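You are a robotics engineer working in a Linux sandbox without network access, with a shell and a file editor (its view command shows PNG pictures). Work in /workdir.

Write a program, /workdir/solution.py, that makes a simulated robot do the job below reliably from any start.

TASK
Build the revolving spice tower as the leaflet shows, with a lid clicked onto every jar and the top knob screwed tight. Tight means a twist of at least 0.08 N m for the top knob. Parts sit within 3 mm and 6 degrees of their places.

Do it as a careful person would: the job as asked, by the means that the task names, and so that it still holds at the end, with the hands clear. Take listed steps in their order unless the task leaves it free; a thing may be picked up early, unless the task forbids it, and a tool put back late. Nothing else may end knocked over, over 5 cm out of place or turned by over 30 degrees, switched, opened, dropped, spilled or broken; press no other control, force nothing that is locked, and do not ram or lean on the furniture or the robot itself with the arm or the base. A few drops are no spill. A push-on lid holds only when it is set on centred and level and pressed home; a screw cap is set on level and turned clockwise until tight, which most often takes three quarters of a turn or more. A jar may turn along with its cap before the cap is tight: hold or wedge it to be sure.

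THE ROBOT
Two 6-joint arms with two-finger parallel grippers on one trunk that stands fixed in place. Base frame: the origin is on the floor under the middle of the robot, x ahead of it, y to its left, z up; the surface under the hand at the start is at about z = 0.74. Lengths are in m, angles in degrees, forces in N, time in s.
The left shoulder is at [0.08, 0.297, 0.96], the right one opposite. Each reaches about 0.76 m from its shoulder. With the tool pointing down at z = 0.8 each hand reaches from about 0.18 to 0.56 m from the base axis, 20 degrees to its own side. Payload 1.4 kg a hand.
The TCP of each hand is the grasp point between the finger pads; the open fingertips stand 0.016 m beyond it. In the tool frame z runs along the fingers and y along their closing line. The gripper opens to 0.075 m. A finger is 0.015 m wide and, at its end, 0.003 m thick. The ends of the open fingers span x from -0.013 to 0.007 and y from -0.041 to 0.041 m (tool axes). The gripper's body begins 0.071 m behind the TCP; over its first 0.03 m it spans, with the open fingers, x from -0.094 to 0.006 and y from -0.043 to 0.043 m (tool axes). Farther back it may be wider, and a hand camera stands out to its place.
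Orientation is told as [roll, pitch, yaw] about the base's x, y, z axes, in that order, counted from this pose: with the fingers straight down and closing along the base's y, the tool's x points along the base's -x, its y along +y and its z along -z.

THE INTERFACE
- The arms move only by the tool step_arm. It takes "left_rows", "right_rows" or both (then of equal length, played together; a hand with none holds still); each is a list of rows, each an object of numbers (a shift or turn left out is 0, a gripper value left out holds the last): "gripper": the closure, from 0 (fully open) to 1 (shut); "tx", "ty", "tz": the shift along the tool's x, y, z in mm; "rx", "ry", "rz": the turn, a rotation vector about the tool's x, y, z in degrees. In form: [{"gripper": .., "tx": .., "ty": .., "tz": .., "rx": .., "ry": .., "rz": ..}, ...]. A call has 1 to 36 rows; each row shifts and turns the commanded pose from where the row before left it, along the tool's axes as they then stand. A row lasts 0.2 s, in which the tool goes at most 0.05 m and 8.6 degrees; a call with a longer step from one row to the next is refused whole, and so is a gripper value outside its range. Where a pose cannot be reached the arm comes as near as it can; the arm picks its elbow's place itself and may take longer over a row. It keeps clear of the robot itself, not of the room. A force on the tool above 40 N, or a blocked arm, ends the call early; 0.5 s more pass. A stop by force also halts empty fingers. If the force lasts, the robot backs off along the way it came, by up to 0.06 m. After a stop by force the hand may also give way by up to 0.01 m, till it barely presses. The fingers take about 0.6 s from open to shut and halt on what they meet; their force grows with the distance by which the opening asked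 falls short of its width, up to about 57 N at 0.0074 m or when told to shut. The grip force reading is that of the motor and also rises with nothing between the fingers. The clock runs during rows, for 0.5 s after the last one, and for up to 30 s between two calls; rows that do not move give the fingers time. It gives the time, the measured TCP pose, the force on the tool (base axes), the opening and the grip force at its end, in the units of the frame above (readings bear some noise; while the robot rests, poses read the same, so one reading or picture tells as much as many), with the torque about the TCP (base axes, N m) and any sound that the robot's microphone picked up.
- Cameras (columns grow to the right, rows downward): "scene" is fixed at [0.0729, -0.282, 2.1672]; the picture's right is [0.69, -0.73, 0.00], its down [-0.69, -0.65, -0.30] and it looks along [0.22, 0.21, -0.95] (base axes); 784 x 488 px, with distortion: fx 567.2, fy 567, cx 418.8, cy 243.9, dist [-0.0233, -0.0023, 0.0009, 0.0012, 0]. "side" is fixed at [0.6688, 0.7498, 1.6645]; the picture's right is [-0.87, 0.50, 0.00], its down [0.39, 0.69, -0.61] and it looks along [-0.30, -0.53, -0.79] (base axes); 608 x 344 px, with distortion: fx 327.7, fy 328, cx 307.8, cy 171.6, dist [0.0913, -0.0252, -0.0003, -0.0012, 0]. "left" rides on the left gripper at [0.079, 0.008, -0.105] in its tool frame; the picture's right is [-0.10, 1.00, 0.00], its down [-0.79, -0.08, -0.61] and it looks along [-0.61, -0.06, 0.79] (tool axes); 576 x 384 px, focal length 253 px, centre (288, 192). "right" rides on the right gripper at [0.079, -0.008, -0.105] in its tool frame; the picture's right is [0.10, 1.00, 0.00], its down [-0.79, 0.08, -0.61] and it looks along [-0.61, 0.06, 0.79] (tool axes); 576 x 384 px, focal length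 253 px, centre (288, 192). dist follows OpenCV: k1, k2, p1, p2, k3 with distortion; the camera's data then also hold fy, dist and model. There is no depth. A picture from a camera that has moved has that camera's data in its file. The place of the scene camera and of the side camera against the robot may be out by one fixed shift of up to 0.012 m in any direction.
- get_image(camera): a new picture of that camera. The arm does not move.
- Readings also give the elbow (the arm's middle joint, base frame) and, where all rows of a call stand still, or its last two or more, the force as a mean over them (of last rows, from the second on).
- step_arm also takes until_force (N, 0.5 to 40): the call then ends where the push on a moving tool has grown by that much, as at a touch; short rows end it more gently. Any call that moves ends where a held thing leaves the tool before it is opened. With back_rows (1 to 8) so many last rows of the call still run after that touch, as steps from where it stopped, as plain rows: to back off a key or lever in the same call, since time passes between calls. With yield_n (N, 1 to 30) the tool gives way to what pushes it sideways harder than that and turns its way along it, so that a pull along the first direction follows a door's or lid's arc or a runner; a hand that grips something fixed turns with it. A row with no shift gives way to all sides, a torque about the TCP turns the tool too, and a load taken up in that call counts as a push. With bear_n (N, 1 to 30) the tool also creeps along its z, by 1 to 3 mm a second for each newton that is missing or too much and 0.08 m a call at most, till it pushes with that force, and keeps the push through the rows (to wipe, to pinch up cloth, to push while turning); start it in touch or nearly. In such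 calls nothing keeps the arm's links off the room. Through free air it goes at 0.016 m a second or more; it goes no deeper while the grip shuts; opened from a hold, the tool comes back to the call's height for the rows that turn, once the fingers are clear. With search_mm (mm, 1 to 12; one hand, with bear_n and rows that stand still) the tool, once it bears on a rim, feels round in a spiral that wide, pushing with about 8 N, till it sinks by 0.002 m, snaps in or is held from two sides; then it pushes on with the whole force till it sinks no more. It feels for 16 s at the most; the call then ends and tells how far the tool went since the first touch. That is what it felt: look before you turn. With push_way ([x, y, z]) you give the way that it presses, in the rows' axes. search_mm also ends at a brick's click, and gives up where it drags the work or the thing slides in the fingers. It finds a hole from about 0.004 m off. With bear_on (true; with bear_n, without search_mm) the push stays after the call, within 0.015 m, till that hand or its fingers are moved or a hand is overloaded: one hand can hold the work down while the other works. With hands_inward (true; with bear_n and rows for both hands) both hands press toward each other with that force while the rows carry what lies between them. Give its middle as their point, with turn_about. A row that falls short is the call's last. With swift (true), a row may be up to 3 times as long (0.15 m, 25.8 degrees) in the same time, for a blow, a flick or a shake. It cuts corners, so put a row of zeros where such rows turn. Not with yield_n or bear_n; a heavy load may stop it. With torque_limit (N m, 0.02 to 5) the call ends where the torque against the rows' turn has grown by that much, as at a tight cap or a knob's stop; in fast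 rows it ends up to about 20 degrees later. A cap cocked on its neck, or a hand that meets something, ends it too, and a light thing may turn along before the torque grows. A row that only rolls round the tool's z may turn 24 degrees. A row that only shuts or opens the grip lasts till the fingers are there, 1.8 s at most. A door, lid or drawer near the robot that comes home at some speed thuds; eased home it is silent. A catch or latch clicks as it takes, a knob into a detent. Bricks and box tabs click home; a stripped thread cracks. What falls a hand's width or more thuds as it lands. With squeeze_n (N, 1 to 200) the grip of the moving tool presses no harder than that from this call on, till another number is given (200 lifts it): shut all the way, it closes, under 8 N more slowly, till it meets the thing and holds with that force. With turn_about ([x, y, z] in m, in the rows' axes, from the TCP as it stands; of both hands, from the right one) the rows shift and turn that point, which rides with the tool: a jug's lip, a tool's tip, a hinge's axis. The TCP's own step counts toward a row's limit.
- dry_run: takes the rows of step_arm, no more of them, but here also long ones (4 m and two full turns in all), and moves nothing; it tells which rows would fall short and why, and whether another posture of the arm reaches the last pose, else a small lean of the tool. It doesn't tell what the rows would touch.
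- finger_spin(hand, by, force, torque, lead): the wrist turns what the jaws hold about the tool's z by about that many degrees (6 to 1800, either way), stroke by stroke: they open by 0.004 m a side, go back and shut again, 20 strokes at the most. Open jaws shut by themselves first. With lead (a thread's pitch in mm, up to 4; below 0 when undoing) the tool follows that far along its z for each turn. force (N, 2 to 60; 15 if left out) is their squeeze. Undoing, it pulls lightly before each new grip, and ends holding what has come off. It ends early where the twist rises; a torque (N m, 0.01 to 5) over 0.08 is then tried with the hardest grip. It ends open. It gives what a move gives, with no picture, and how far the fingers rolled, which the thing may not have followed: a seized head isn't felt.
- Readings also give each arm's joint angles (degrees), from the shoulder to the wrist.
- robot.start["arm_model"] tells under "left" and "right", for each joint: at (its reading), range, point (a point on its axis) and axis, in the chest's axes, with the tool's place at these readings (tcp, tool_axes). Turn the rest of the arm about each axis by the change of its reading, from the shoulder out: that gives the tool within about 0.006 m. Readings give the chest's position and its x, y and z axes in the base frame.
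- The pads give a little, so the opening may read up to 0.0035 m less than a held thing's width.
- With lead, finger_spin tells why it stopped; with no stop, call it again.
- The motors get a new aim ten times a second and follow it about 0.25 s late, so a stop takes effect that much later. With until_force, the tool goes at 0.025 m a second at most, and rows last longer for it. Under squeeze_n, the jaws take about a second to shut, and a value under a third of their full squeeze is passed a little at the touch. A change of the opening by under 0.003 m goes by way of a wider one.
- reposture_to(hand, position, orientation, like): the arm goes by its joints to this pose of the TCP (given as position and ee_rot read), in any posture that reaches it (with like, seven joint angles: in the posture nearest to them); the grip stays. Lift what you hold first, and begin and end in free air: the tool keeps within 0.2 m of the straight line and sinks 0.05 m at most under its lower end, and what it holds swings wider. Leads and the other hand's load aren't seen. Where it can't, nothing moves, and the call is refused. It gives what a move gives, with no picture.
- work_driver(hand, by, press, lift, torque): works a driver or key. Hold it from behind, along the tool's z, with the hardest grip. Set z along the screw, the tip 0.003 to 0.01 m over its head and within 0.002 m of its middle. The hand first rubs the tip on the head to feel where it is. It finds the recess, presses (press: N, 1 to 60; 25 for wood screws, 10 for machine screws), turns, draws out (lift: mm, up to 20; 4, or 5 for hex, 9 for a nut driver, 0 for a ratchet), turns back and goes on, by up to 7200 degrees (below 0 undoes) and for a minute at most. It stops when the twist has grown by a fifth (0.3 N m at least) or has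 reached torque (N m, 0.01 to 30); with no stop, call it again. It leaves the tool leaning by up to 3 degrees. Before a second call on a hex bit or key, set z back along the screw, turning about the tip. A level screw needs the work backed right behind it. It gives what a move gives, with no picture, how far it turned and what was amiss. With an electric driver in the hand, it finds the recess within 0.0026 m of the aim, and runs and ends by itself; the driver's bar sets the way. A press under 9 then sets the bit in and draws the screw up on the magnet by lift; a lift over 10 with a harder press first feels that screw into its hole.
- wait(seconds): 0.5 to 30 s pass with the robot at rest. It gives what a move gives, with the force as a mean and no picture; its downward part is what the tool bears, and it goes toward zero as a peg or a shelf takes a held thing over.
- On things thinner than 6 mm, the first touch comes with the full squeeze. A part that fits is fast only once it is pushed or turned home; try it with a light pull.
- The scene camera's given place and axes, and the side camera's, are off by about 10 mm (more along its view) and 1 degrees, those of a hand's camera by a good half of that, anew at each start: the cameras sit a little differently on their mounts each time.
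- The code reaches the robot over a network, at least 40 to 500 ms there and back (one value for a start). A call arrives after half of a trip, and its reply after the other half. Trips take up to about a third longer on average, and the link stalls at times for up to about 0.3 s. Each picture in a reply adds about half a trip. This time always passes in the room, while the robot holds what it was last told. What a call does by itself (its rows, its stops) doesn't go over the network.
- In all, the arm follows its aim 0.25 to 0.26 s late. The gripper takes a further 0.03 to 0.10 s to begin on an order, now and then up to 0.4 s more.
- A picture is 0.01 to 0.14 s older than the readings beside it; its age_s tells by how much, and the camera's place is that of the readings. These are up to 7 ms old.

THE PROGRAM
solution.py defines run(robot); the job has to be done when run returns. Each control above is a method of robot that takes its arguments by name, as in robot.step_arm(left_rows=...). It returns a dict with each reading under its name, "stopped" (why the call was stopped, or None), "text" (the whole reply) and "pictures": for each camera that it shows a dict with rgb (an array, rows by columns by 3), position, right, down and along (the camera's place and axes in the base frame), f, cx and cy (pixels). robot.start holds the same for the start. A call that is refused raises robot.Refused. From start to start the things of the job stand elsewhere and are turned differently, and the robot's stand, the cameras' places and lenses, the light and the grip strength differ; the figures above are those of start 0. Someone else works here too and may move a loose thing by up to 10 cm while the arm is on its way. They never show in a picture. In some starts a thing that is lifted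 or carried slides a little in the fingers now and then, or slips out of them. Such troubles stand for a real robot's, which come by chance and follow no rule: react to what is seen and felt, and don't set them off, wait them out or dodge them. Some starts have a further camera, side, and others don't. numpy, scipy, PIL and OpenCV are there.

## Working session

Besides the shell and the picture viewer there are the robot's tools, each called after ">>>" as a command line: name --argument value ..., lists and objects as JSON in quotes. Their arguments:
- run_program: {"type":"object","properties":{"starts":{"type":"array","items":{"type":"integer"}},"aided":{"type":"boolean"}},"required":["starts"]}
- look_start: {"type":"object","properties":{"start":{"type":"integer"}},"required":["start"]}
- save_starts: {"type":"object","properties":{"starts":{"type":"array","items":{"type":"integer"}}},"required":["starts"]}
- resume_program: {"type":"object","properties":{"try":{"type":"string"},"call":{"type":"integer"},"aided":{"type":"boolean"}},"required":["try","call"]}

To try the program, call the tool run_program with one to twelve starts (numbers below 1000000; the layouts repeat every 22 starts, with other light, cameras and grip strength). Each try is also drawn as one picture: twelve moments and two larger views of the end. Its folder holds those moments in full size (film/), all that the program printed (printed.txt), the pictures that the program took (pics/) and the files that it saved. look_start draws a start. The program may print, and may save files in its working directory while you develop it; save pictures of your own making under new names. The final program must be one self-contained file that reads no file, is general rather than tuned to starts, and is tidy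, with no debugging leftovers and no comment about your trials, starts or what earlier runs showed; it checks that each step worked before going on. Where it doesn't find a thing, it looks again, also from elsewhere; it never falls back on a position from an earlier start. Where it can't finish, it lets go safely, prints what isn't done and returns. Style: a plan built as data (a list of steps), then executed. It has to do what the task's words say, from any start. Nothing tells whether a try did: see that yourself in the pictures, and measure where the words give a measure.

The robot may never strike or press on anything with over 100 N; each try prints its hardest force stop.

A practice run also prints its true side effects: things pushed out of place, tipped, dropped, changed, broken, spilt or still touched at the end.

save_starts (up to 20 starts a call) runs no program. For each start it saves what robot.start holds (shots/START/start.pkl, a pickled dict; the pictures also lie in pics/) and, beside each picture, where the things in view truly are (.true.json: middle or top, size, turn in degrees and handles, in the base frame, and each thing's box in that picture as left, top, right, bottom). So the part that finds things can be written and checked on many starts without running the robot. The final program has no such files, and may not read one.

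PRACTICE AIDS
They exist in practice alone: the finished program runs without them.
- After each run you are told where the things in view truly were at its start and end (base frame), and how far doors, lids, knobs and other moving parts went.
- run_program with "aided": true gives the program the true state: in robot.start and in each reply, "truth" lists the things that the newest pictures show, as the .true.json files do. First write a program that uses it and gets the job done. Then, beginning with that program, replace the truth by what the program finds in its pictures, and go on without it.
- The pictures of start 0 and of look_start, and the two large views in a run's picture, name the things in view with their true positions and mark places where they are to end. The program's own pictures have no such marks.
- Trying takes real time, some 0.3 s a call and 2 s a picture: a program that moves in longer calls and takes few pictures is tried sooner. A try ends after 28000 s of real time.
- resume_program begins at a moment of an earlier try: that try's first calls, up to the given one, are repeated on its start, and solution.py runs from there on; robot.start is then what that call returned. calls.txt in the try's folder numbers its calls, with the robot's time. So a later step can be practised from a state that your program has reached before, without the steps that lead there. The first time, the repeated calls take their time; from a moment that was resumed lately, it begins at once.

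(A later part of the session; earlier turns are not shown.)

```bash
cd /workdir; ls; ls src dev runs; wc -l src/*.py dev/*.py; cat dev/mk.sh; cat src/kin.py src/shapes.py
```

```text
dev
pics
runs
shots
solution.py
src
start0
dev:
ba0.py
ba1.py
ba_1.pkl
ba_3.pkl
ba_6.pkl
ba_9.pkl
col1.py
dbg.py
exp1.py
exp2.py
exp3.py
exp4.py
fake.py
gripfit.py
id1.py
km.py
km2.py
leaf.png
lib.py
m0.png
m1.png
mk.sh
mounts.pkl
poses.pkl
s1.py
s2.py
s3.py
s3.sh
summ.py
summ2.py
t1.py
t2.py
t3.py
t4.py
t5.py
tk.py
util.py
v.png
v2.png

runs:
003_start0
004_start1
004_start3
004_start6
004_start9
005_start22
005_start23
005_start24
005_start26
005_start27
005_start28
005_start29
005_start30
005_start32
005_start33
005_start34
005_start35
006_start22
006_start23

src:
arm.py
bench.py
calibration.py
finder.py
grasps.py
kin.py
shapes.py
space.py
survey.py
vision.py
   170 src/arm.py
    81 src/bench.py
   101 src/calibration.py
   251 src/finder.py
    95 src/grasps.py
   154 src/kin.py
    71 src/shapes.py
   121 src/space.py
   250 src/survey.py
   193 src/vision.py
   106 dev/ba0.py
    24 dev/ba1.py
    38 dev/col1.py
    42 dev/dbg.py
    36 dev/exp1.py
    33 dev/exp2.py
    19 dev/exp3.py
    58 dev/exp4.py
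    25 dev/fake.py
   108 dev/gripfit.py
    12 dev/id1.py
    33 dev/km.py
    28 dev/km2.py
    13 dev/lib.py
    29 dev/s1.py
    54 dev/s2.py
    30 dev/s3.py
    12 dev/summ.py
    11 dev/summ2.py
    10 dev/t1.py
    11 dev/t2.py
    10 dev/t3.py
    17 dev/t4.py
     8 dev/t5.py
    15 dev/tk.py
    30 dev/util.py
  2299 total
cd /workdir; cat src/{kin,shapes,vision,calibration,survey,finder,arm,space,grasps,bench}.py $(ls src/{handling,job}.py 2>/dev/null) dev/dbg.py "$@" > solution.py
import copy
import math

import cv2
import numpy as np
from scipy.sparse.csgraph import dijkstra
from scipy.spatial.transform import Rotation

# ---------------------------------------------------------------- geometry

UP = np.array([0.0, 0.0, 1.0])
SIDE = {"left": 1.0, "right": -1.0}
UPPER_ARM, FOREARM, FOREARM_KINK = 0.264, math.hypot(0.245, 0.06), math.atan2(0.06, 0.245)
SHOULDER_OUT, WRIST_LINK, HAND_LENGTH, HAND_OFFSET = 0.02, 0.0741, 0.1662, 0.044
JOINT_LOW = np.radians([-148, -88, 16, -88, 2, -118])
JOINT_HIGH = np.radians([173, 118, 175, 88, 178, 118])


def unit(v):
    v = np.asarray(v, float)
    return v / (np.sqrt((v * v).sum(-1, keepdims=True)) + 1e-12)


def grid(*axes):
    """All combinations of the values on the axes, one to a row."""
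    return np.stack(np.meshgrid(*axes, indexing="ij"), -1).reshape(-1, len(axes))


def rot(vector):
    return cv2.Rodrigues(np.asarray(vector, float))[0]


def rotvec(matrix):
    return Rotation.from_matrix(matrix).as_rotvec()


def rot_x(a):
    c, s = math.cos(a), math.sin(a)
    return np.array([[1, 0, 0], [0, c, -s], [0, s, c]])


def rot_y(a):
    c, s = math.cos(a), math.sin(a)
    return np.array([[c, 0, s], [0, 1, 0], [-s, 0, c]])


def rot_z(a):
    c, s = math.cos(a), math.sin(a)
    return np.array([[c, -s, 0], [s, c, 0], [0, 0, 1]])


def pose(rotation=None, position=(0, 0, 0)):
    out = np.eye(4)
    if rotation is not None:
        out[:3, :3] = rotation
    out[:3, 3] = position
    return out


def inverse(T):
    return pose(T[:3, :3].T, -T[:3, :3].T @ T[:3, 3])


def apply(T, points):
    return np.asarray(points) @ T[:3, :3].T + T[:3, 3]


def shifted(T, shift):
    return pose(T[:3, :3], T[:3, 3] + shift)


def nudged(T, twist):
    """T shifted, and turned about its own origin, along the base axes."""
    return pose(rot(twist[3:]) @ T[:3, :3], T[:3, 3] + twist[:3])


def difference(A, B):
    """The twist that nudges B onto A."""
    return np.r_[A[:3, 3] - B[:3, 3], rotvec(A[:3, :3] @ B[:3, :3].T)]


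def tool_pose(position, heading, lean):
    """Fingers closing on a level line, leaning forward from straight down."""
    return pose(rot_z(heading) @ rot_y(math.pi - lean), position)


def shoulder(hand):
    return np.array([0.06, 0.3 * SIDE[hand], 0.96])


def bearing(hand, position):
    d = np.asarray(position)[:2] - shoulder(hand)[:2]
    return math.atan2(d[1], d[0])


def chain(hand, q):
    """The tool pose, and a point and the axis of every joint."""
    s = SIDE[hand]
    R1 = rot_z(-s * q[0])
    p1 = shoulder(hand)
    p2 = p1 + SHOULDER_OUT * R1[:, 0]
    a = q[1] + q[2] - FOREARM_KINK
    p3 = p2 + UPPER_ARM * (math.sin(q[1]) * R1[:, 0] + math.cos(q[1]) * UP)
    p4 = p3 + FOREARM * (math.sin(a) * R1[:, 0] + math.cos(a) * UP)
    R4 = R1 @ rot_y(q[1] + q[2] + q[3])
    p5 = p4 + WRIST_LINK * R4[:, 2]
    R5 = R4 @ rot_x(-s * (q[4] - math.pi / 2))
    R6 = R5 @ rot_z(-s * q[5])
    tool = pose(R6, p5 + HAND_LENGTH * R6[:, 2] + HAND_OFFSET * R6[:, 0])
    axes = [-s * UP, R1[:, 1], R1[:, 1], R1[:, 1], -s * R4[:, 0], -s * R5[:, 2]]
    return tool, np.array([p1, p2, p3, p4, p5, p5]), np.array(axes)


def jacobian(hand, q):
    tool, points, axes = chain(hand, q)
    return np.vstack([np.cross(axes, tool[:3, 3] - points).T, axes.T])


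def solve_joints(hand, T, margin=0.0):
    """Joint angles for a tool pose, or None where it is out of reach."""
    s = SIDE[hand]
    wrist = T[:3, 3] - HAND_LENGTH * T[:3, 2] - HAND_OFFSET * T[:3, 0] - shoulder(hand)
    azimuth = math.atan2(wrist[1], wrist[0])
    R = rot_z(-azimuth) @ T[:3, :3]
    pitch = math.atan2(R[0, 2], R[2, 2]) % (2 * math.pi)
    swing = -math.asin(max(-1.0, min(1.0, R[1, 2])))
    rest = rot_x(-swing) @ rot_y(-pitch) @ R
    roll = math.atan2(rest[1, 0], rest[0, 0])
    out = math.hypot(wrist[0], wrist[1]) - SHOULDER_OUT - WRIST_LINK * math.sin(pitch)
    up = wrist[2] - WRIST_LINK * math.cos(pitch)
    cos_elbow = (out * out + up * up - UPPER_ARM ** 2 - FOREARM ** 2) / (2 * UPPER_ARM * FOREARM)
    if abs(cos_elbow) > 1:
        return None
    elbow = math.acos(cos_elbow)
    lift = math.atan2(out, up) - math.atan2(FOREARM * math.sin(elbow), UPPER_ARM + FOREARM * cos_elbow)
    elbow += FOREARM_KINK
    q = np.array([-s * azimuth, lift, elbow, pitch - lift - elbow, math.pi / 2 - s * swing, -s * roll])
    if (q < JOINT_LOW + margin).any() or (q > JOINT_HIGH - margin).any():
        return None
    return q


def read_pose(reply, hand):
    turn = Rotation.from_euler("xyz", reply[hand + "_ee_rot"], degrees=True).as_matrix()
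    return pose(turn @ rot_y(math.pi), reply[hand + "_position"])


def read_joints(reply, hand):
    """The motors' angles, made finer than their rounding by the tool reading."""
    q = np.radians(np.delete(reply[hand + "_joint angles"], 2))
    weight = np.array([1 / 0.00015] * 3 + [1 / 0.0015] * 3)
    J = jacobian(hand, q) * weight[:, None]
    miss = difference(read_pose(reply, hand), chain(hand, q)[0]) * weight
    return q + np.linalg.solve(J.T @ J + np.eye(6) / 0.0007 ** 2, J.T @ miss)

# ---------------------------------------------------------------- the parts

TABLE_Z, MAT_Z = 0.74, 0.749
MM = 0.001
GREY = np.array([1, 1, 1], np.float32) / 3
TINTS = {"brown": (0.5, -0.8, -0.2), "cream": (0.3, 0.4, 0.3), "glass": (0.2, 0.3, 0.5),
         "red": (0.7, -0.7, 0), "yellow": (0.2, 0.6, -0.7), "mat": (-0.7, 0, 0.7)}


class Shape:
    """A kind of part as upright tubes (x, y, outer radius, inner radius, bottom, top), given in mm.

    tint is the mix of red, green and blue in which it stands out; it has its colour up to the height
    painted. glints are the rings (radius, height) that shine on a clear part.
    """

    def __init__(self, name, colour, count, tubes, glints=(), painted=1000):
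        self.name, self.colour, self.count = name, colour, count
        self.tint = np.array(TINTS[colour], np.float32)
        self.tubes, self.glints, self.painted = np.array(tubes) * MM, np.array(glints) * MM, painted * MM
        self.radius = self.tubes[:, 2].max()
        self.height = self.tubes[:, 5].max()
        self.base, self.crown = self.tubes[0, 2], self.tubes[self.tubes[:, 5].argmax(), 2]
        self.pockets = self.tubes[np.abs(self.tubes[:, :2]).sum(1) > 0]


def pockets(at, outer, inner, bottom, top):
    return [(at * x, at * y, outer, inner, bottom, top) for x, y in ((1, 0), (0, 1), (-1, 0), (0, -1))]


FOOT = Shape("foot", "brown", 1, [(0, 0, 70, 0, 4.3, 8), (0, 0, 5.5, 0, 10, 168), (0, 0, 3, 0, 168, 178)], painted=9)
LARGE_CAROUSEL = Shape("large carousel", "brown", 1,
                       [(0, 0, 73, 0, 0.6, 3.7), (0, 0, 12, 5.8, 3.7, 30)] + pockets(46, 25.7, 22.7, 3.8, 15))
SMALL_CAROUSEL = Shape("small carousel", "cream", 1,
                       [(0, 0, 65, 0, 2, 3.7), (0, 0, 12, 5.9, 3.7, 62)] + pockets(42, 21.7, 18.7, 3.7, 15), painted=0)
LARGE_JAR = Shape("large jar", "glass", 4, [(0, 0, 22, 0, 1.3, 46.5), (0, 0, 20, 18.2, 46.5, 55)],
                  glints=[(19.1, 55), (20.8, 46.6)], painted=0)
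SMALL_JAR = Shape("small jar", "glass", 4, [(0, 0, 18, 0, 1.3, 37.5), (0, 0, 16, 14.2, 37.5, 46)],
                  glints=[(15.1, 46), (16.8, 37.6)], painted=0)
LARGE_LID = Shape("red lid", "red", 4, [(0, 0, 23, 0, 1.1, 12.5)])
SMALL_LID = Shape("yellow lid", "yellow", 4, [(0, 0, 19, 0, 1.1, 12.5)])
SPACER = Shape("spacer tube", "cream", 1, [(0, 0, 11, 6.2, 1.3, 55)], painted=0)
KNOB = Shape("top knob", "brown", 1, [(0, 0, 10, 0, 0, 14), (0, 0, 16, 0, 14, 25.6)], painted=0)
SHAPES = [FOOT, LARGE_CAROUSEL, SMALL_CAROUSEL, LARGE_LID, SMALL_LID, KNOB, SPACER, LARGE_JAR, SMALL_JAR]


class Part:
    """A part and its best known pose; the origin is the middle of its underside."""

    def __init__(self, shape, T):
        self.shape, self.T = shape, T

    @property
    def place(self):
        return self.T[:3, 3]

    @property
    def axis(self):
        return self.T[:3, 2]

    @property
    def middle(self):
        return self.place + self.axis * self.shape.height / 2

    def edges(self, view):
        return outline(self.shape, self.T, view) + (self.shape.tint,)

    def in_sight(self, view):
        ring = self.middle + self.shape.radius * np.array([(1, 0, 0), (-1, 0, 0), (0, 1, 0), (0, -1, 0)])
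        return view.shows(view.project(np.vstack([ring, self.place, self.middle]))).any()
```

```bash
cd /workdir; cat src/arm.py src/space.py src/grasps.py src/bench.py
```

```text
# ---------------------------------------------------------------- moving an arm

FRICTION = np.radians([0.29, 0.4, 0.4, 0.4, 0.38, 0.33])
FRICTION_BY_LOAD = np.radians([0, 0.06, 0.05, 0.05, 0.05, 0])


class Trouble(Exception):
    """A step did not go as it should."""


class Link:
    """The robot and its latest readings."""

    def __init__(self, robot):
        self.robot, self.reply = robot, robot.start

    def call(self, control, **arguments):
        try:
            self.reply = getattr(self.robot, control)(**arguments)
        except self.robot.Refused as refusal:
            raise Trouble(f"the robot refused a move: {refusal}") from None
        return self.reply

    def picture(self, camera):
        return self.robot.get_image(camera=camera)["pictures"][camera]


class Arm:
    """An arm, steered by the angles that its motors aim at.

    A joint rests short of its aim by its friction, so the aim is led by that much in the way it last moved.
    """

    def __init__(self, link, hand):
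        self.link, self.hand, self.gains = link, hand, 1
        first = View(hand, link.reply["pictures"][hand])
        self.calibration = Calibration(hand, inverse(read_pose(link.reply, hand)) @ first.T)
        self.aim, self.way, self.bias = self.q, np.zeros(6), np.zeros(6)
        self.held = self.hold = None

    @property
    def q(self):
        return read_joints(self.link.reply, self.hand)

    @property
    def gap(self):
        return self.link.reply[self.hand + "_finger_gap"]

    @property
    def T(self):
        q = self.q
        return self.calibration.tool(q, STIFFNESS * (self.aim - q))

    def joints(self, T):
        q = self.calibration.joints(T, -0.02)
        if q is None:
            raise Trouble("a pose is out of reach")
        return q

    def synchronise(self, lift=0.0):
        """Makes the robot's aim a known one, at the start and after a stopped move."""
        T = shifted(chain(self.hand, self.q)[0], UP * lift)
        aim = solve_joints(self.hand, T, -0.1)
        self.aim = self.q if aim is None else aim
        T = chain(self.hand, self.aim)[0]
        turn = Rotation.from_matrix(T[:3, :3] @ rot_y(math.pi)).as_euler("xyz", degrees=True)
        self.link.call("reposture_to", hand=self.hand, position=T[:3, 3].tolist(), orientation=turn.tolist(),
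                       like=np.insert(np.degrees(self.aim), 2, 0).tolist())
        self.way, self.bias = np.zeros(6), np.zeros(6)

    def play(self, aims):
        """Runs through these aims, a row to each, or more where the step is too long for one."""
        rows, before = [], chain(self.hand, self.aim)[0]
        for aim in aims:
            for part in np.linspace(self.aim, aim, 2 + int(row_share(self.hand, self.aim, aim) / 0.9))[1:]:
                after = chain(self.hand, part)[0]
                step = inverse(before) @ after
                values = np.r_[step[:3, 3] / MM, np.degrees(rotvec(step[:3, :3]))]
                rows.append(dict(zip(("tx", "ty", "tz", "rx", "ry", "rz"), values.tolist())))
                before = after
            self.aim = aim
        for first in range(0, len(rows), 36):
            if stopped := self.link.call("step_arm", **{self.hand + "_rows": rows[first:first + 36]})["stopped"]:
                self.synchronise(0.01)
                raise Trouble(f"the {self.hand} arm was stopped: {stopped}")

    def fingers(self, gap, squeeze=200):
        rows = [{"gripper": float(np.clip(1 - gap / FULL_GAP, 0, 1))}]
        self.link.call("step_arm", squeeze_n=squeeze, **{self.hand + "_rows": rows})

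    def friction(self, q):
        return FRICTION + FRICTION_BY_LOAD * np.abs(gravity(self.hand, q))

    def led(self, path, start):
        """The aims that make the joints follow a path."""
        aims, turned = [], start.copy()
        for q in path:
            moving = np.abs(q - turned) > 0.0006
            self.way = np.where(moving, np.sign(q - turned), self.way)
            turned = np.where(moving, q, turned)
            aims.append(q + self.bias + 0.8 * self.way * self.friction(q))
        return aims

    def learn(self, before):
        """After a move through free air: takes what the joints still lack into their lead."""
        q = self.q
        friction = self.friction(q)
        self.bias = np.clip(self.aim - q - 0.8 * self.way * friction, -2 * friction, 2 * friction)

    def travel(self, corners, pace=0.8):
        """Goes through these joint angles, easing in and out of each leg."""
        path, start = [], self.q
        for a, b in zip([start, *corners], corners):
            count = math.ceil(1.25 * row_share(self.hand, a, b, 6) / pace) + 1
            time = np.linspace(0, 1, count + 1)[1:]
            path += list(a + np.outer(0.55 * time + 0.45 * (1 - np.cos(np.pi * time)) / 2, b - a))
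        self.bias = np.zeros(6)
        self.play(self.led(path + path[-1:], start))
        self.learn(start)

    def line(self, start, end, step):
        """Joint angles along the straight way between two tool poses."""
        twist = difference(end, start)
        count = math.ceil(max(np.linalg.norm(twist[:3]) / step, np.linalg.norm(twist[3:]) / 0.1, 1e-6))
        return [self.joints(nudged(start, twist * k / count)) for k in range(1, count + 1)]

    def glide(self, T, step=0.008, free=True):
        before = self.q
        path = self.line(self.T, T, step)
        self.play(self.led(path + path[-1:], before))
        if free:
            self.learn(before)

    def settle(self, T, tolerance, point=(0, 0, 0), tries=6):
        """Creeps up to T till this point of the tool lies within tolerance of its place."""
        log = []
        for _ in range(tries):
            miss = apply(T, point) - apply(self.T, point)
            log.append((miss * 1e3).round(1).tolist())
            if np.linalg.norm(miss * (1, 1, 0.6)) < tolerance:
                break
            before = self.q
            wanted = before + self.joints(T) - self.joints(self.T)
            aim = self.led([wanted], before)[0]
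            self.play([aim - 0.7 * self.way * self.friction(before), aim, aim])
            self.learn(before)
            stuck = (np.abs(wanted - before) > 0.001) & (np.abs(self.q - before) < 0.3 * np.abs(wanted - before))
            self.bias += 0.15 * stuck * self.way * self.friction(before)
        DEBUG("settle", log)

    def pushing(self, q, point, force, torque=(0, 0, 0)):
        """How far the aim must lie beyond q for the hand to press at a point with this force and torque."""
        lever = point - self.calibration.tool(q)[:3, 3]
        return jacobian(self.hand, q + self.calibration.values[:6]).T @ np.r_[force, np.cross(lever, force) + torque] / STIFFNESS

    def look(self):
        view = View(self.hand, self.link.picture(self.hand), self.gains)
        view.q = self.q
        view.drive = STIFFNESS * (self.aim - view.q)
        view.T = self.T @ self.calibration.mount
        return view


def row_share(hand, a, b, pieces=1):
    """How many of the longest rows the way between two sets of joint angles takes."""
    poses = [chain(hand, q)[0] for q in np.linspace(a, b, pieces + 1)]
    twists = np.array([difference(after, before) for before, after in zip(poses, poses[1:])])
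    return pieces * max(np.linalg.norm(twists[:, :3], axis=1).max() / 0.05,
                        np.linalg.norm(twists[:, 3:], axis=1).max() / math.radians(8.6))

# ---------------------------------------------------------------- keeping clear

JOINT_MARGIN = math.radians(3)
CHEST = np.array([(-0.3, -0.39, 0.85), (0.155, 0.39, 0.905)]), np.array([(-0.2, -0.09, 0.0), (0.12, 0.09, 0.9)])


def finger_balls():
    """Balls (x, y, z, radius) that fill a finger whose inner face is at y = 0."""
    balls = []
    for z in (14.5, 11, 7, 3, -2, -7, -13, -20, -28, -37, -47, -58):
        radius = np.interp(z, (-52, -16, -8, 14), (25, 10, 7, 3)) / 2
        back = np.interp(z, (-70, 12, 16), (-88, -9, -5))
        xs = np.linspace(back + radius, 6 - radius, int((6 - back) / max(1.3 * radius, 4)) + 1)
        balls += [(x, radius, z, radius) for x in xs]
    return np.array(balls) * MM


FINGER_BALLS = finger_balls()
PALM_BALLS = MM * np.vstack([grid(np.linspace(-87, -1, 10), np.linspace(-36, 36, 9), [-71], [7]),
                             grid([-74, -44, -14], [-25, 0, 25], [-92], [20]), grid([-44], [0], [-125, -166], [42])])


def part_balls(shape):
    """Points on a part's outside, as balls without size."""
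    rings = [(x, y, outer, z) for x, y, outer, _, bottom, top in shape.tubes
             for z in np.linspace(bottom, top, 2 + int((top - bottom) / 0.015))]
    return np.array([(x + r * math.cos(a), y + r * math.sin(a), z, 0) for x, y, r, z in rings
                     for a in np.linspace(0, 2 * np.pi, 8 + int(r / 0.003), endpoint=False)])


def moved_balls(T, balls):
    return np.hstack([apply(T, balls[:, :3]), balls[:, 3:]])


def hand_balls(arm, gap):
    finger = FINGER_BALLS + (0, gap / 2, 0, 0)
    camera = np.array([0.079, 0.008 * SIDE[arm.hand], -0.105, 0.02])
    return np.vstack([finger, finger * (1, -1, 1, 1), PALM_BALLS, np.linspace(camera, (0, 0, -0.11, 0.012), 5)])


def distance_to(part, points):
    local = apply(inverse(part.T), points)[:, None]
    x, y, outer, inner, bottom, top = part.shape.tubes.T
    radial = np.hypot(local[..., 0] - x, local[..., 1] - y)
    aside = np.maximum(radial - outer, np.where(inner > 0, inner, -1) - radial)
    above = np.maximum(local[..., 2] - top, bottom - local[..., 2])
    return (np.hypot(np.maximum(aside, 0), np.maximum(above, 0)) + np.minimum(np.maximum(aside, above), 0)).min(1)


class Space:
    """The room that the table, the leaflet, the robot's chest and these parts leave to an arm."""

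    def __init__(self, site, parts):
        self.site, self.parts = site, list(parts)
        self.middles = np.array([part.middle for part in self.parts]).reshape(-1, 3)
        self.sizes = np.array([math.hypot(part.shape.radius, part.shape.height / 2) for part in self.parts])

    def headroom(self, balls):
        """The least distance from the balls to the table and the mat."""
        points = balls[:, :3]
        distances = [np.where(inside > 0, points[:, 2] - level, np.hypot(inside, np.maximum(points[:, 2] - level, 0)))
                     for inside, level in ((self.site.behind_front(points), TABLE_Z), (self.site.mat.depth(points), MAT_Z))]
        return (np.minimum(*distances) - balls[:, 3]).min()

    def room(self, balls, enough=0.04):
        """The least distance from the balls to anything but the table and the mat."""
        points, radii = balls[:, :3], balls[:, 3]
        x, y, z = apply(inverse(self.site.leaflet), points).T
        back, height = LEAFLET_PROFILE[1]
        distances = [np.max([(z * back - x * height) / math.hypot(back, height), -x, np.abs(y) - LEAFLET_HALF, z - height], 0)]
        distances += [np.linalg.norm(points - points.clip(*box), axis=1) for box in CHEST]
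        low, high = (points - radii[:, None]).min(0), (points + radii[:, None]).max(0)
        near = np.linalg.norm(self.middles - self.middles.clip(low, high), axis=1) < self.sizes + enough
        distances += [distance_to(self.parts[k], points) for k in np.nonzero(near)[0]]
        return min(enough, (np.min(distances, 0) - radii).min())

    def body(self, arm, q, balls):
        """The hand's balls and those of the forearm, where they are at these joint angles."""
        values = arm.calibration.values
        joints = apply(arm.calibration.seat(values), chain(arm.hand, q + values[:6])[1])
        forearm = np.hstack([np.linspace(joints[2], joints[3], 6), np.full((6, 1), 0.042)])
        return np.vstack([moved_balls(arm.calibration.tool(q), balls), forearm])

    def clearance(self, arm, q, balls):
        body = self.body(arm, q, balls)
        return min(self.room(body), self.headroom(body))

    def route(self, arm, goal, balls, margin=0.025):
        """Joint angles through which the arm gets to the goal without touching anything."""
        ends = [arm.q, goal]
        nodes = ends + [q for end in ends for q in retreats(arm.hand, end) if self.clearance(arm, q, balls) > margin]
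        room = [min(margin, self.clearance(arm, q, balls) - 0.003) for q in ends] + [margin] * len(nodes)
        lengths = np.array([[np.linalg.norm((a - b) * (5, 4, 4, 2.5, 2, 1)) + 0.5 for a in nodes] for b in nodes])
        clear = set()
        while True:
            previous = dijkstra(lengths, indices=0, return_predecessors=True)[1]
            if previous[1] < 0:
                raise Trouble(f"there is no free way for the {arm.hand} arm")
            way = [1]
            while way[0]:
                way.insert(0, previous[way[0]])
            for i, j in (leg for leg in zip(way, way[1:]) if leg not in clear):
                shares = np.linspace(0, 1, 3 + int(lengths[i, j] / 0.2))[1:-1]
                needed = np.minimum(margin, np.minimum(room[i] + 0.02 * shares * lengths[i, j],
                                                       room[j] + 0.02 * (1 - shares) * lengths[i, j]))
                if any(self.clearance(arm, nodes[i] + share * (nodes[j] - nodes[i]), balls) < need
                       for share, need in zip(shares, needed)):
                    lengths[i, j] = lengths[j, i] = 0
                    break
                clear.add((i, j))
            else:
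                return [nodes[k] for k in way[1:]]


def retreats(hand, q):
    """Joint angles with the tool raised, or drawn toward the shoulder, from where it is at q."""
    T = chain(hand, q)[0]
    inward = unit((shoulder(hand) - T[:3, 3]) * (1, 1, 0))
    poses = (shifted(T, UP * up + inward * back) for up in (0.02, 0.05, 0.1, 0.16, 0.24) for back in (-0.05, 0, 0.06, 0.14))
    return [q for q in (solve_joints(hand, T, JOINT_MARGIN) for T in poses) if q is not None]

# ---------------------------------------------------------------- choosing a grasp

PAD = np.array([0, 0, 0.009])
FINGER_END = MM * np.array([(6, 0, 16), (-5, 0, 16), (-9, 0, 12)])

# Where the pads go on each part, in mm: (off its axis, height of the fingers' lowest point, width).
GRIPS = {
    LARGE_CAROUSEL: [(46, 6, 51.4)],
    SMALL_CAROUSEL: [(0, 36, 24), (0, 46, 24)],
    LARGE_JAR: [(0, 22, 44), (0, 33, 44)],
    SMALL_JAR: [(0, 18, 36), (0, 26, 36)],
    LARGE_LID: [(0, 2.2, 46)],
    SMALL_LID: [(0, 2.2, 38)],
    SPACER: [(0, 36, 22), (0, 42, 22)],
    KNOB: [(0, 11, 32)],
}


class Grasp:
    """A way to hold a part: T is the tool's pose in the part's frame."""

    def __init__(self, shape, grip, lean, rank):
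        off, lowest, self.width = np.array(grip) * MM
        self.shape, self.lean = shape, lean
        R = tool_pose((0, 0, 0), 0, lean)[:3, :3]
        self.T = pose(R, (-off - (R @ PAD)[0], 0, lowest - (FINGER_END @ R[2]).min()))
        self.spins = np.radians(np.arange(0, 360, 90 if off else 7.5))
        self.cost = rank + abs(lean) / 2


def grasps(shape, leans=range(0, 66, 4)):
    return [Grasp(shape, grip, math.radians(lean), rank) for rank, grip in enumerate(GRIPS[shape]) for lean in leans]


class Reach:
    """How an arm gets to a grasp: the tool's pose T, and the pose above it from which it comes."""

    def __init__(self, arm, grasp, T, above, gap, cost):
        self.arm, self.grasp, self.T, self.above, self.gap, self.cost = arm, grasp, T, above, gap, cost


def strain(q):
    """How awkward a posture is: a swung or rolled wrist, and joints near their ends."""
    spare = np.minimum(q - JOINT_LOW, JOINT_HIGH - q)
    return (q[4] - math.pi / 2) ** 2 + 0.3 * q[5] ** 2 + 2 * (ramp(spare, 0.35, 0) ** 2).sum()


def find_reach(arm, space, part_pose, grasp, lift, plays, spins=None):
    """The easiest way to bring a grasp along lift to a part in this pose, or None.

    plays are the widths by which the fingers may open beyond the part, best first.
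    """
    options = []
    for spin in grasp.spins if spins is None else spins:
        T = part_pose @ pose(rot_z(spin)) @ grasp.T
        if solve_joints(arm.hand, T, -0.2) is not None or np.linalg.norm(T[:3, 3] - shoulder(arm.hand)) > 0.4:
            ends = [arm.calibration.joints(T, JOINT_MARGIN)]
            if ends[0] is not None and (top := arm.calibration.joints(shifted(T, lift), JOINT_MARGIN)) is not None:
                options.append((max(strain(ends[0]), strain(top)), T))
    best = None
    for cost, T in sorted(options, key=lambda option: option[0]):
        if best and cost >= best.cost:
            break
        path = [arm.calibration.joints(shifted(T, share * lift))
                for share in np.linspace(0, 1, 2 + int(np.linalg.norm(lift) / 0.02))]
        if any(q is None for q in path):
            continue
        for rank, play in enumerate(plays):
            balls, room = hand_balls(arm, min(grasp.width + play, FULL_GAP)), 1
            for q in path:
                body = space.body(arm, q, balls)
                room = min(room, space.room(body, 0.015)) if space.headroom(body) > 0.0008 else 0
                if room < 0.0018:
                    break
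            else:
                total = cost + 0.4 * rank + 1.5 * ramp(room, 0.012, 0) ** 2
                if not best or total < best.cost:
                    best = Reach(arm, grasp, T, shifted(T, lift), min(grasp.width + play, FULL_GAP), total)
    return best


def viewpoint(arm, space, target, turn=0.0, height=0.23):
    """Joint angles from which the hand's camera looks down at a place as steeply as it can, or None."""
    balls = hand_balls(arm, FULL_GAP)
    for lean in np.radians(np.arange(-5, 61, 5)):
        for share in (1, 0.5, 0):
            T = tool_pose((0, 0, target[2] + height), bearing(arm.hand, target) + share * turn, lean)
            camera = T @ arm.calibration.mount
            ray = camera[:3, :3] @ (0, -0.4, 1)
            T = shifted(T, target - camera[:3, 3] - ray * (target[2] - camera[2, 3]) / ray[2])
            q = arm.calibration.joints(T, 2 * JOINT_MARGIN)
            if q is not None and space.clearance(arm, q, balls) > 0.025:
                return q
    return None

# ---------------------------------------------------------------- the bench and what lies on it

# Places to look at first: ahead of the mat's middle, to the arm's own side, and the turn of the view in degrees.
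SURVEY = ((-0.18, 0.46, 20), (0.02, 0.48, -20), (0.2, 0.38, 10), (0.12, 0.18, -20),
          (-0.02, 0.25, 25), (-0.19, 0.27, -20), (-0.19, 0.06, 15), (0.02, 0.0, 0))
TOWER_ROOM = Shape("room for the tower", "brown", 0, [(0, 0, 130, 0, 0, 180)])


class Bench:
    """The two arms, and what they know of the things before them."""

    def __init__(self, robot):
        self.link = Link(robot)
        self.arms = {hand: Arm(self.link, hand) for hand in SIDE}
        self.parts, self.views = [], []
        self.site = self.overhead = self.out = None

    def space(self, *without):
        return Space(self.site, [part for part in self.parts if part not in without])

    @staticmethod
    def rest(arm):
        side = SIDE[arm.hand]
        return solve_joints(arm.hand, tool_pose((0.12, 0.56 * side, 1.0), math.radians(75) * side, math.radians(10)))

    def go(self, arm, q, space=None):
        """Takes an arm, with what it holds, to these joint angles; the other one makes way first."""
        if self.out not in (None, arm):
            self.park()
        self.out = arm
        balls = hand_balls(arm, arm.gap)
        if arm.held:
            balls = np.vstack([balls, moved_balls(arm.hold, part_balls(arm.held.shape))])
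        arm.travel((space or self.space(arm.held)).route(arm, q, balls))

    def park(self, space=None):
        if self.out:
            self.go(self.out, self.rest(self.out), space)
            self.out = None

    def look(self, arm):
        view = arm.look()
        arm.calibration.cover_hand(view, arm.gap)
        self.site.cover_leaflet(view)
        return view

    def survey(self):
        """Looks the bench over from both hands, calibrates the arms on what they see and finds the parts."""
        for arm in self.arms.values():
            arm.synchronise(0.02)
            arm.travel([self.rest(arm)])
        picture = self.link.picture("scene")
        overhead = View("scene", picture, wood_gains([np.float32(picture["rgb"])]))
        mat = find_mat(overhead)
        if mat is None:
            raise Trouble("the mat is not to be seen")
        space, views = Space(Site(overhead, mat), [Part(TOWER_ROOM, mat.T)]), [overhead]
        for arm in self.arms.values():
            own, side = [], SIDE[arm.hand]
            for ahead, aside, turn in SURVEY:
                q = viewpoint(arm, space, apply(mat.T, (ahead, aside * side, 0)), math.radians(turn) * side)
                if q is not None:
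                    self.go(arm, q, space)
                    own.append(arm.look())
            self.park(space)
            arm.gains = wood_gains([view.image for view in own])
            arm.calibration.fit_mount(own)
            for view in own:
                view.image *= arm.gains
                view.T = arm.calibration.tool(view.q, view.drive) @ arm.calibration.mount
                arm.calibration.cover_hand(view, FULL_GAP)
            views += own
        survey = Survey(views, {hand: arm.calibration for hand, arm in self.arms.items()}, mat)
        survey.begin(overhead)
        self.site, self.overhead, self.views = Site(overhead, mat), overhead, views
        for view in views:
            self.site.cover_leaflet(view)
        self.parts = find_parts(self.site, views, [shape for shape in SHAPES for _ in range(shape.count)])
        S = survey.polish({part: self.site.slack(part) for part in self.parts}, (4, 3, 2.5))
        DEBUG("survey", len(views), len(self.parts), np.median(np.abs(np.concatenate([s.misses()[0] for s in S]))), min(p.score for p in self.parts))
```

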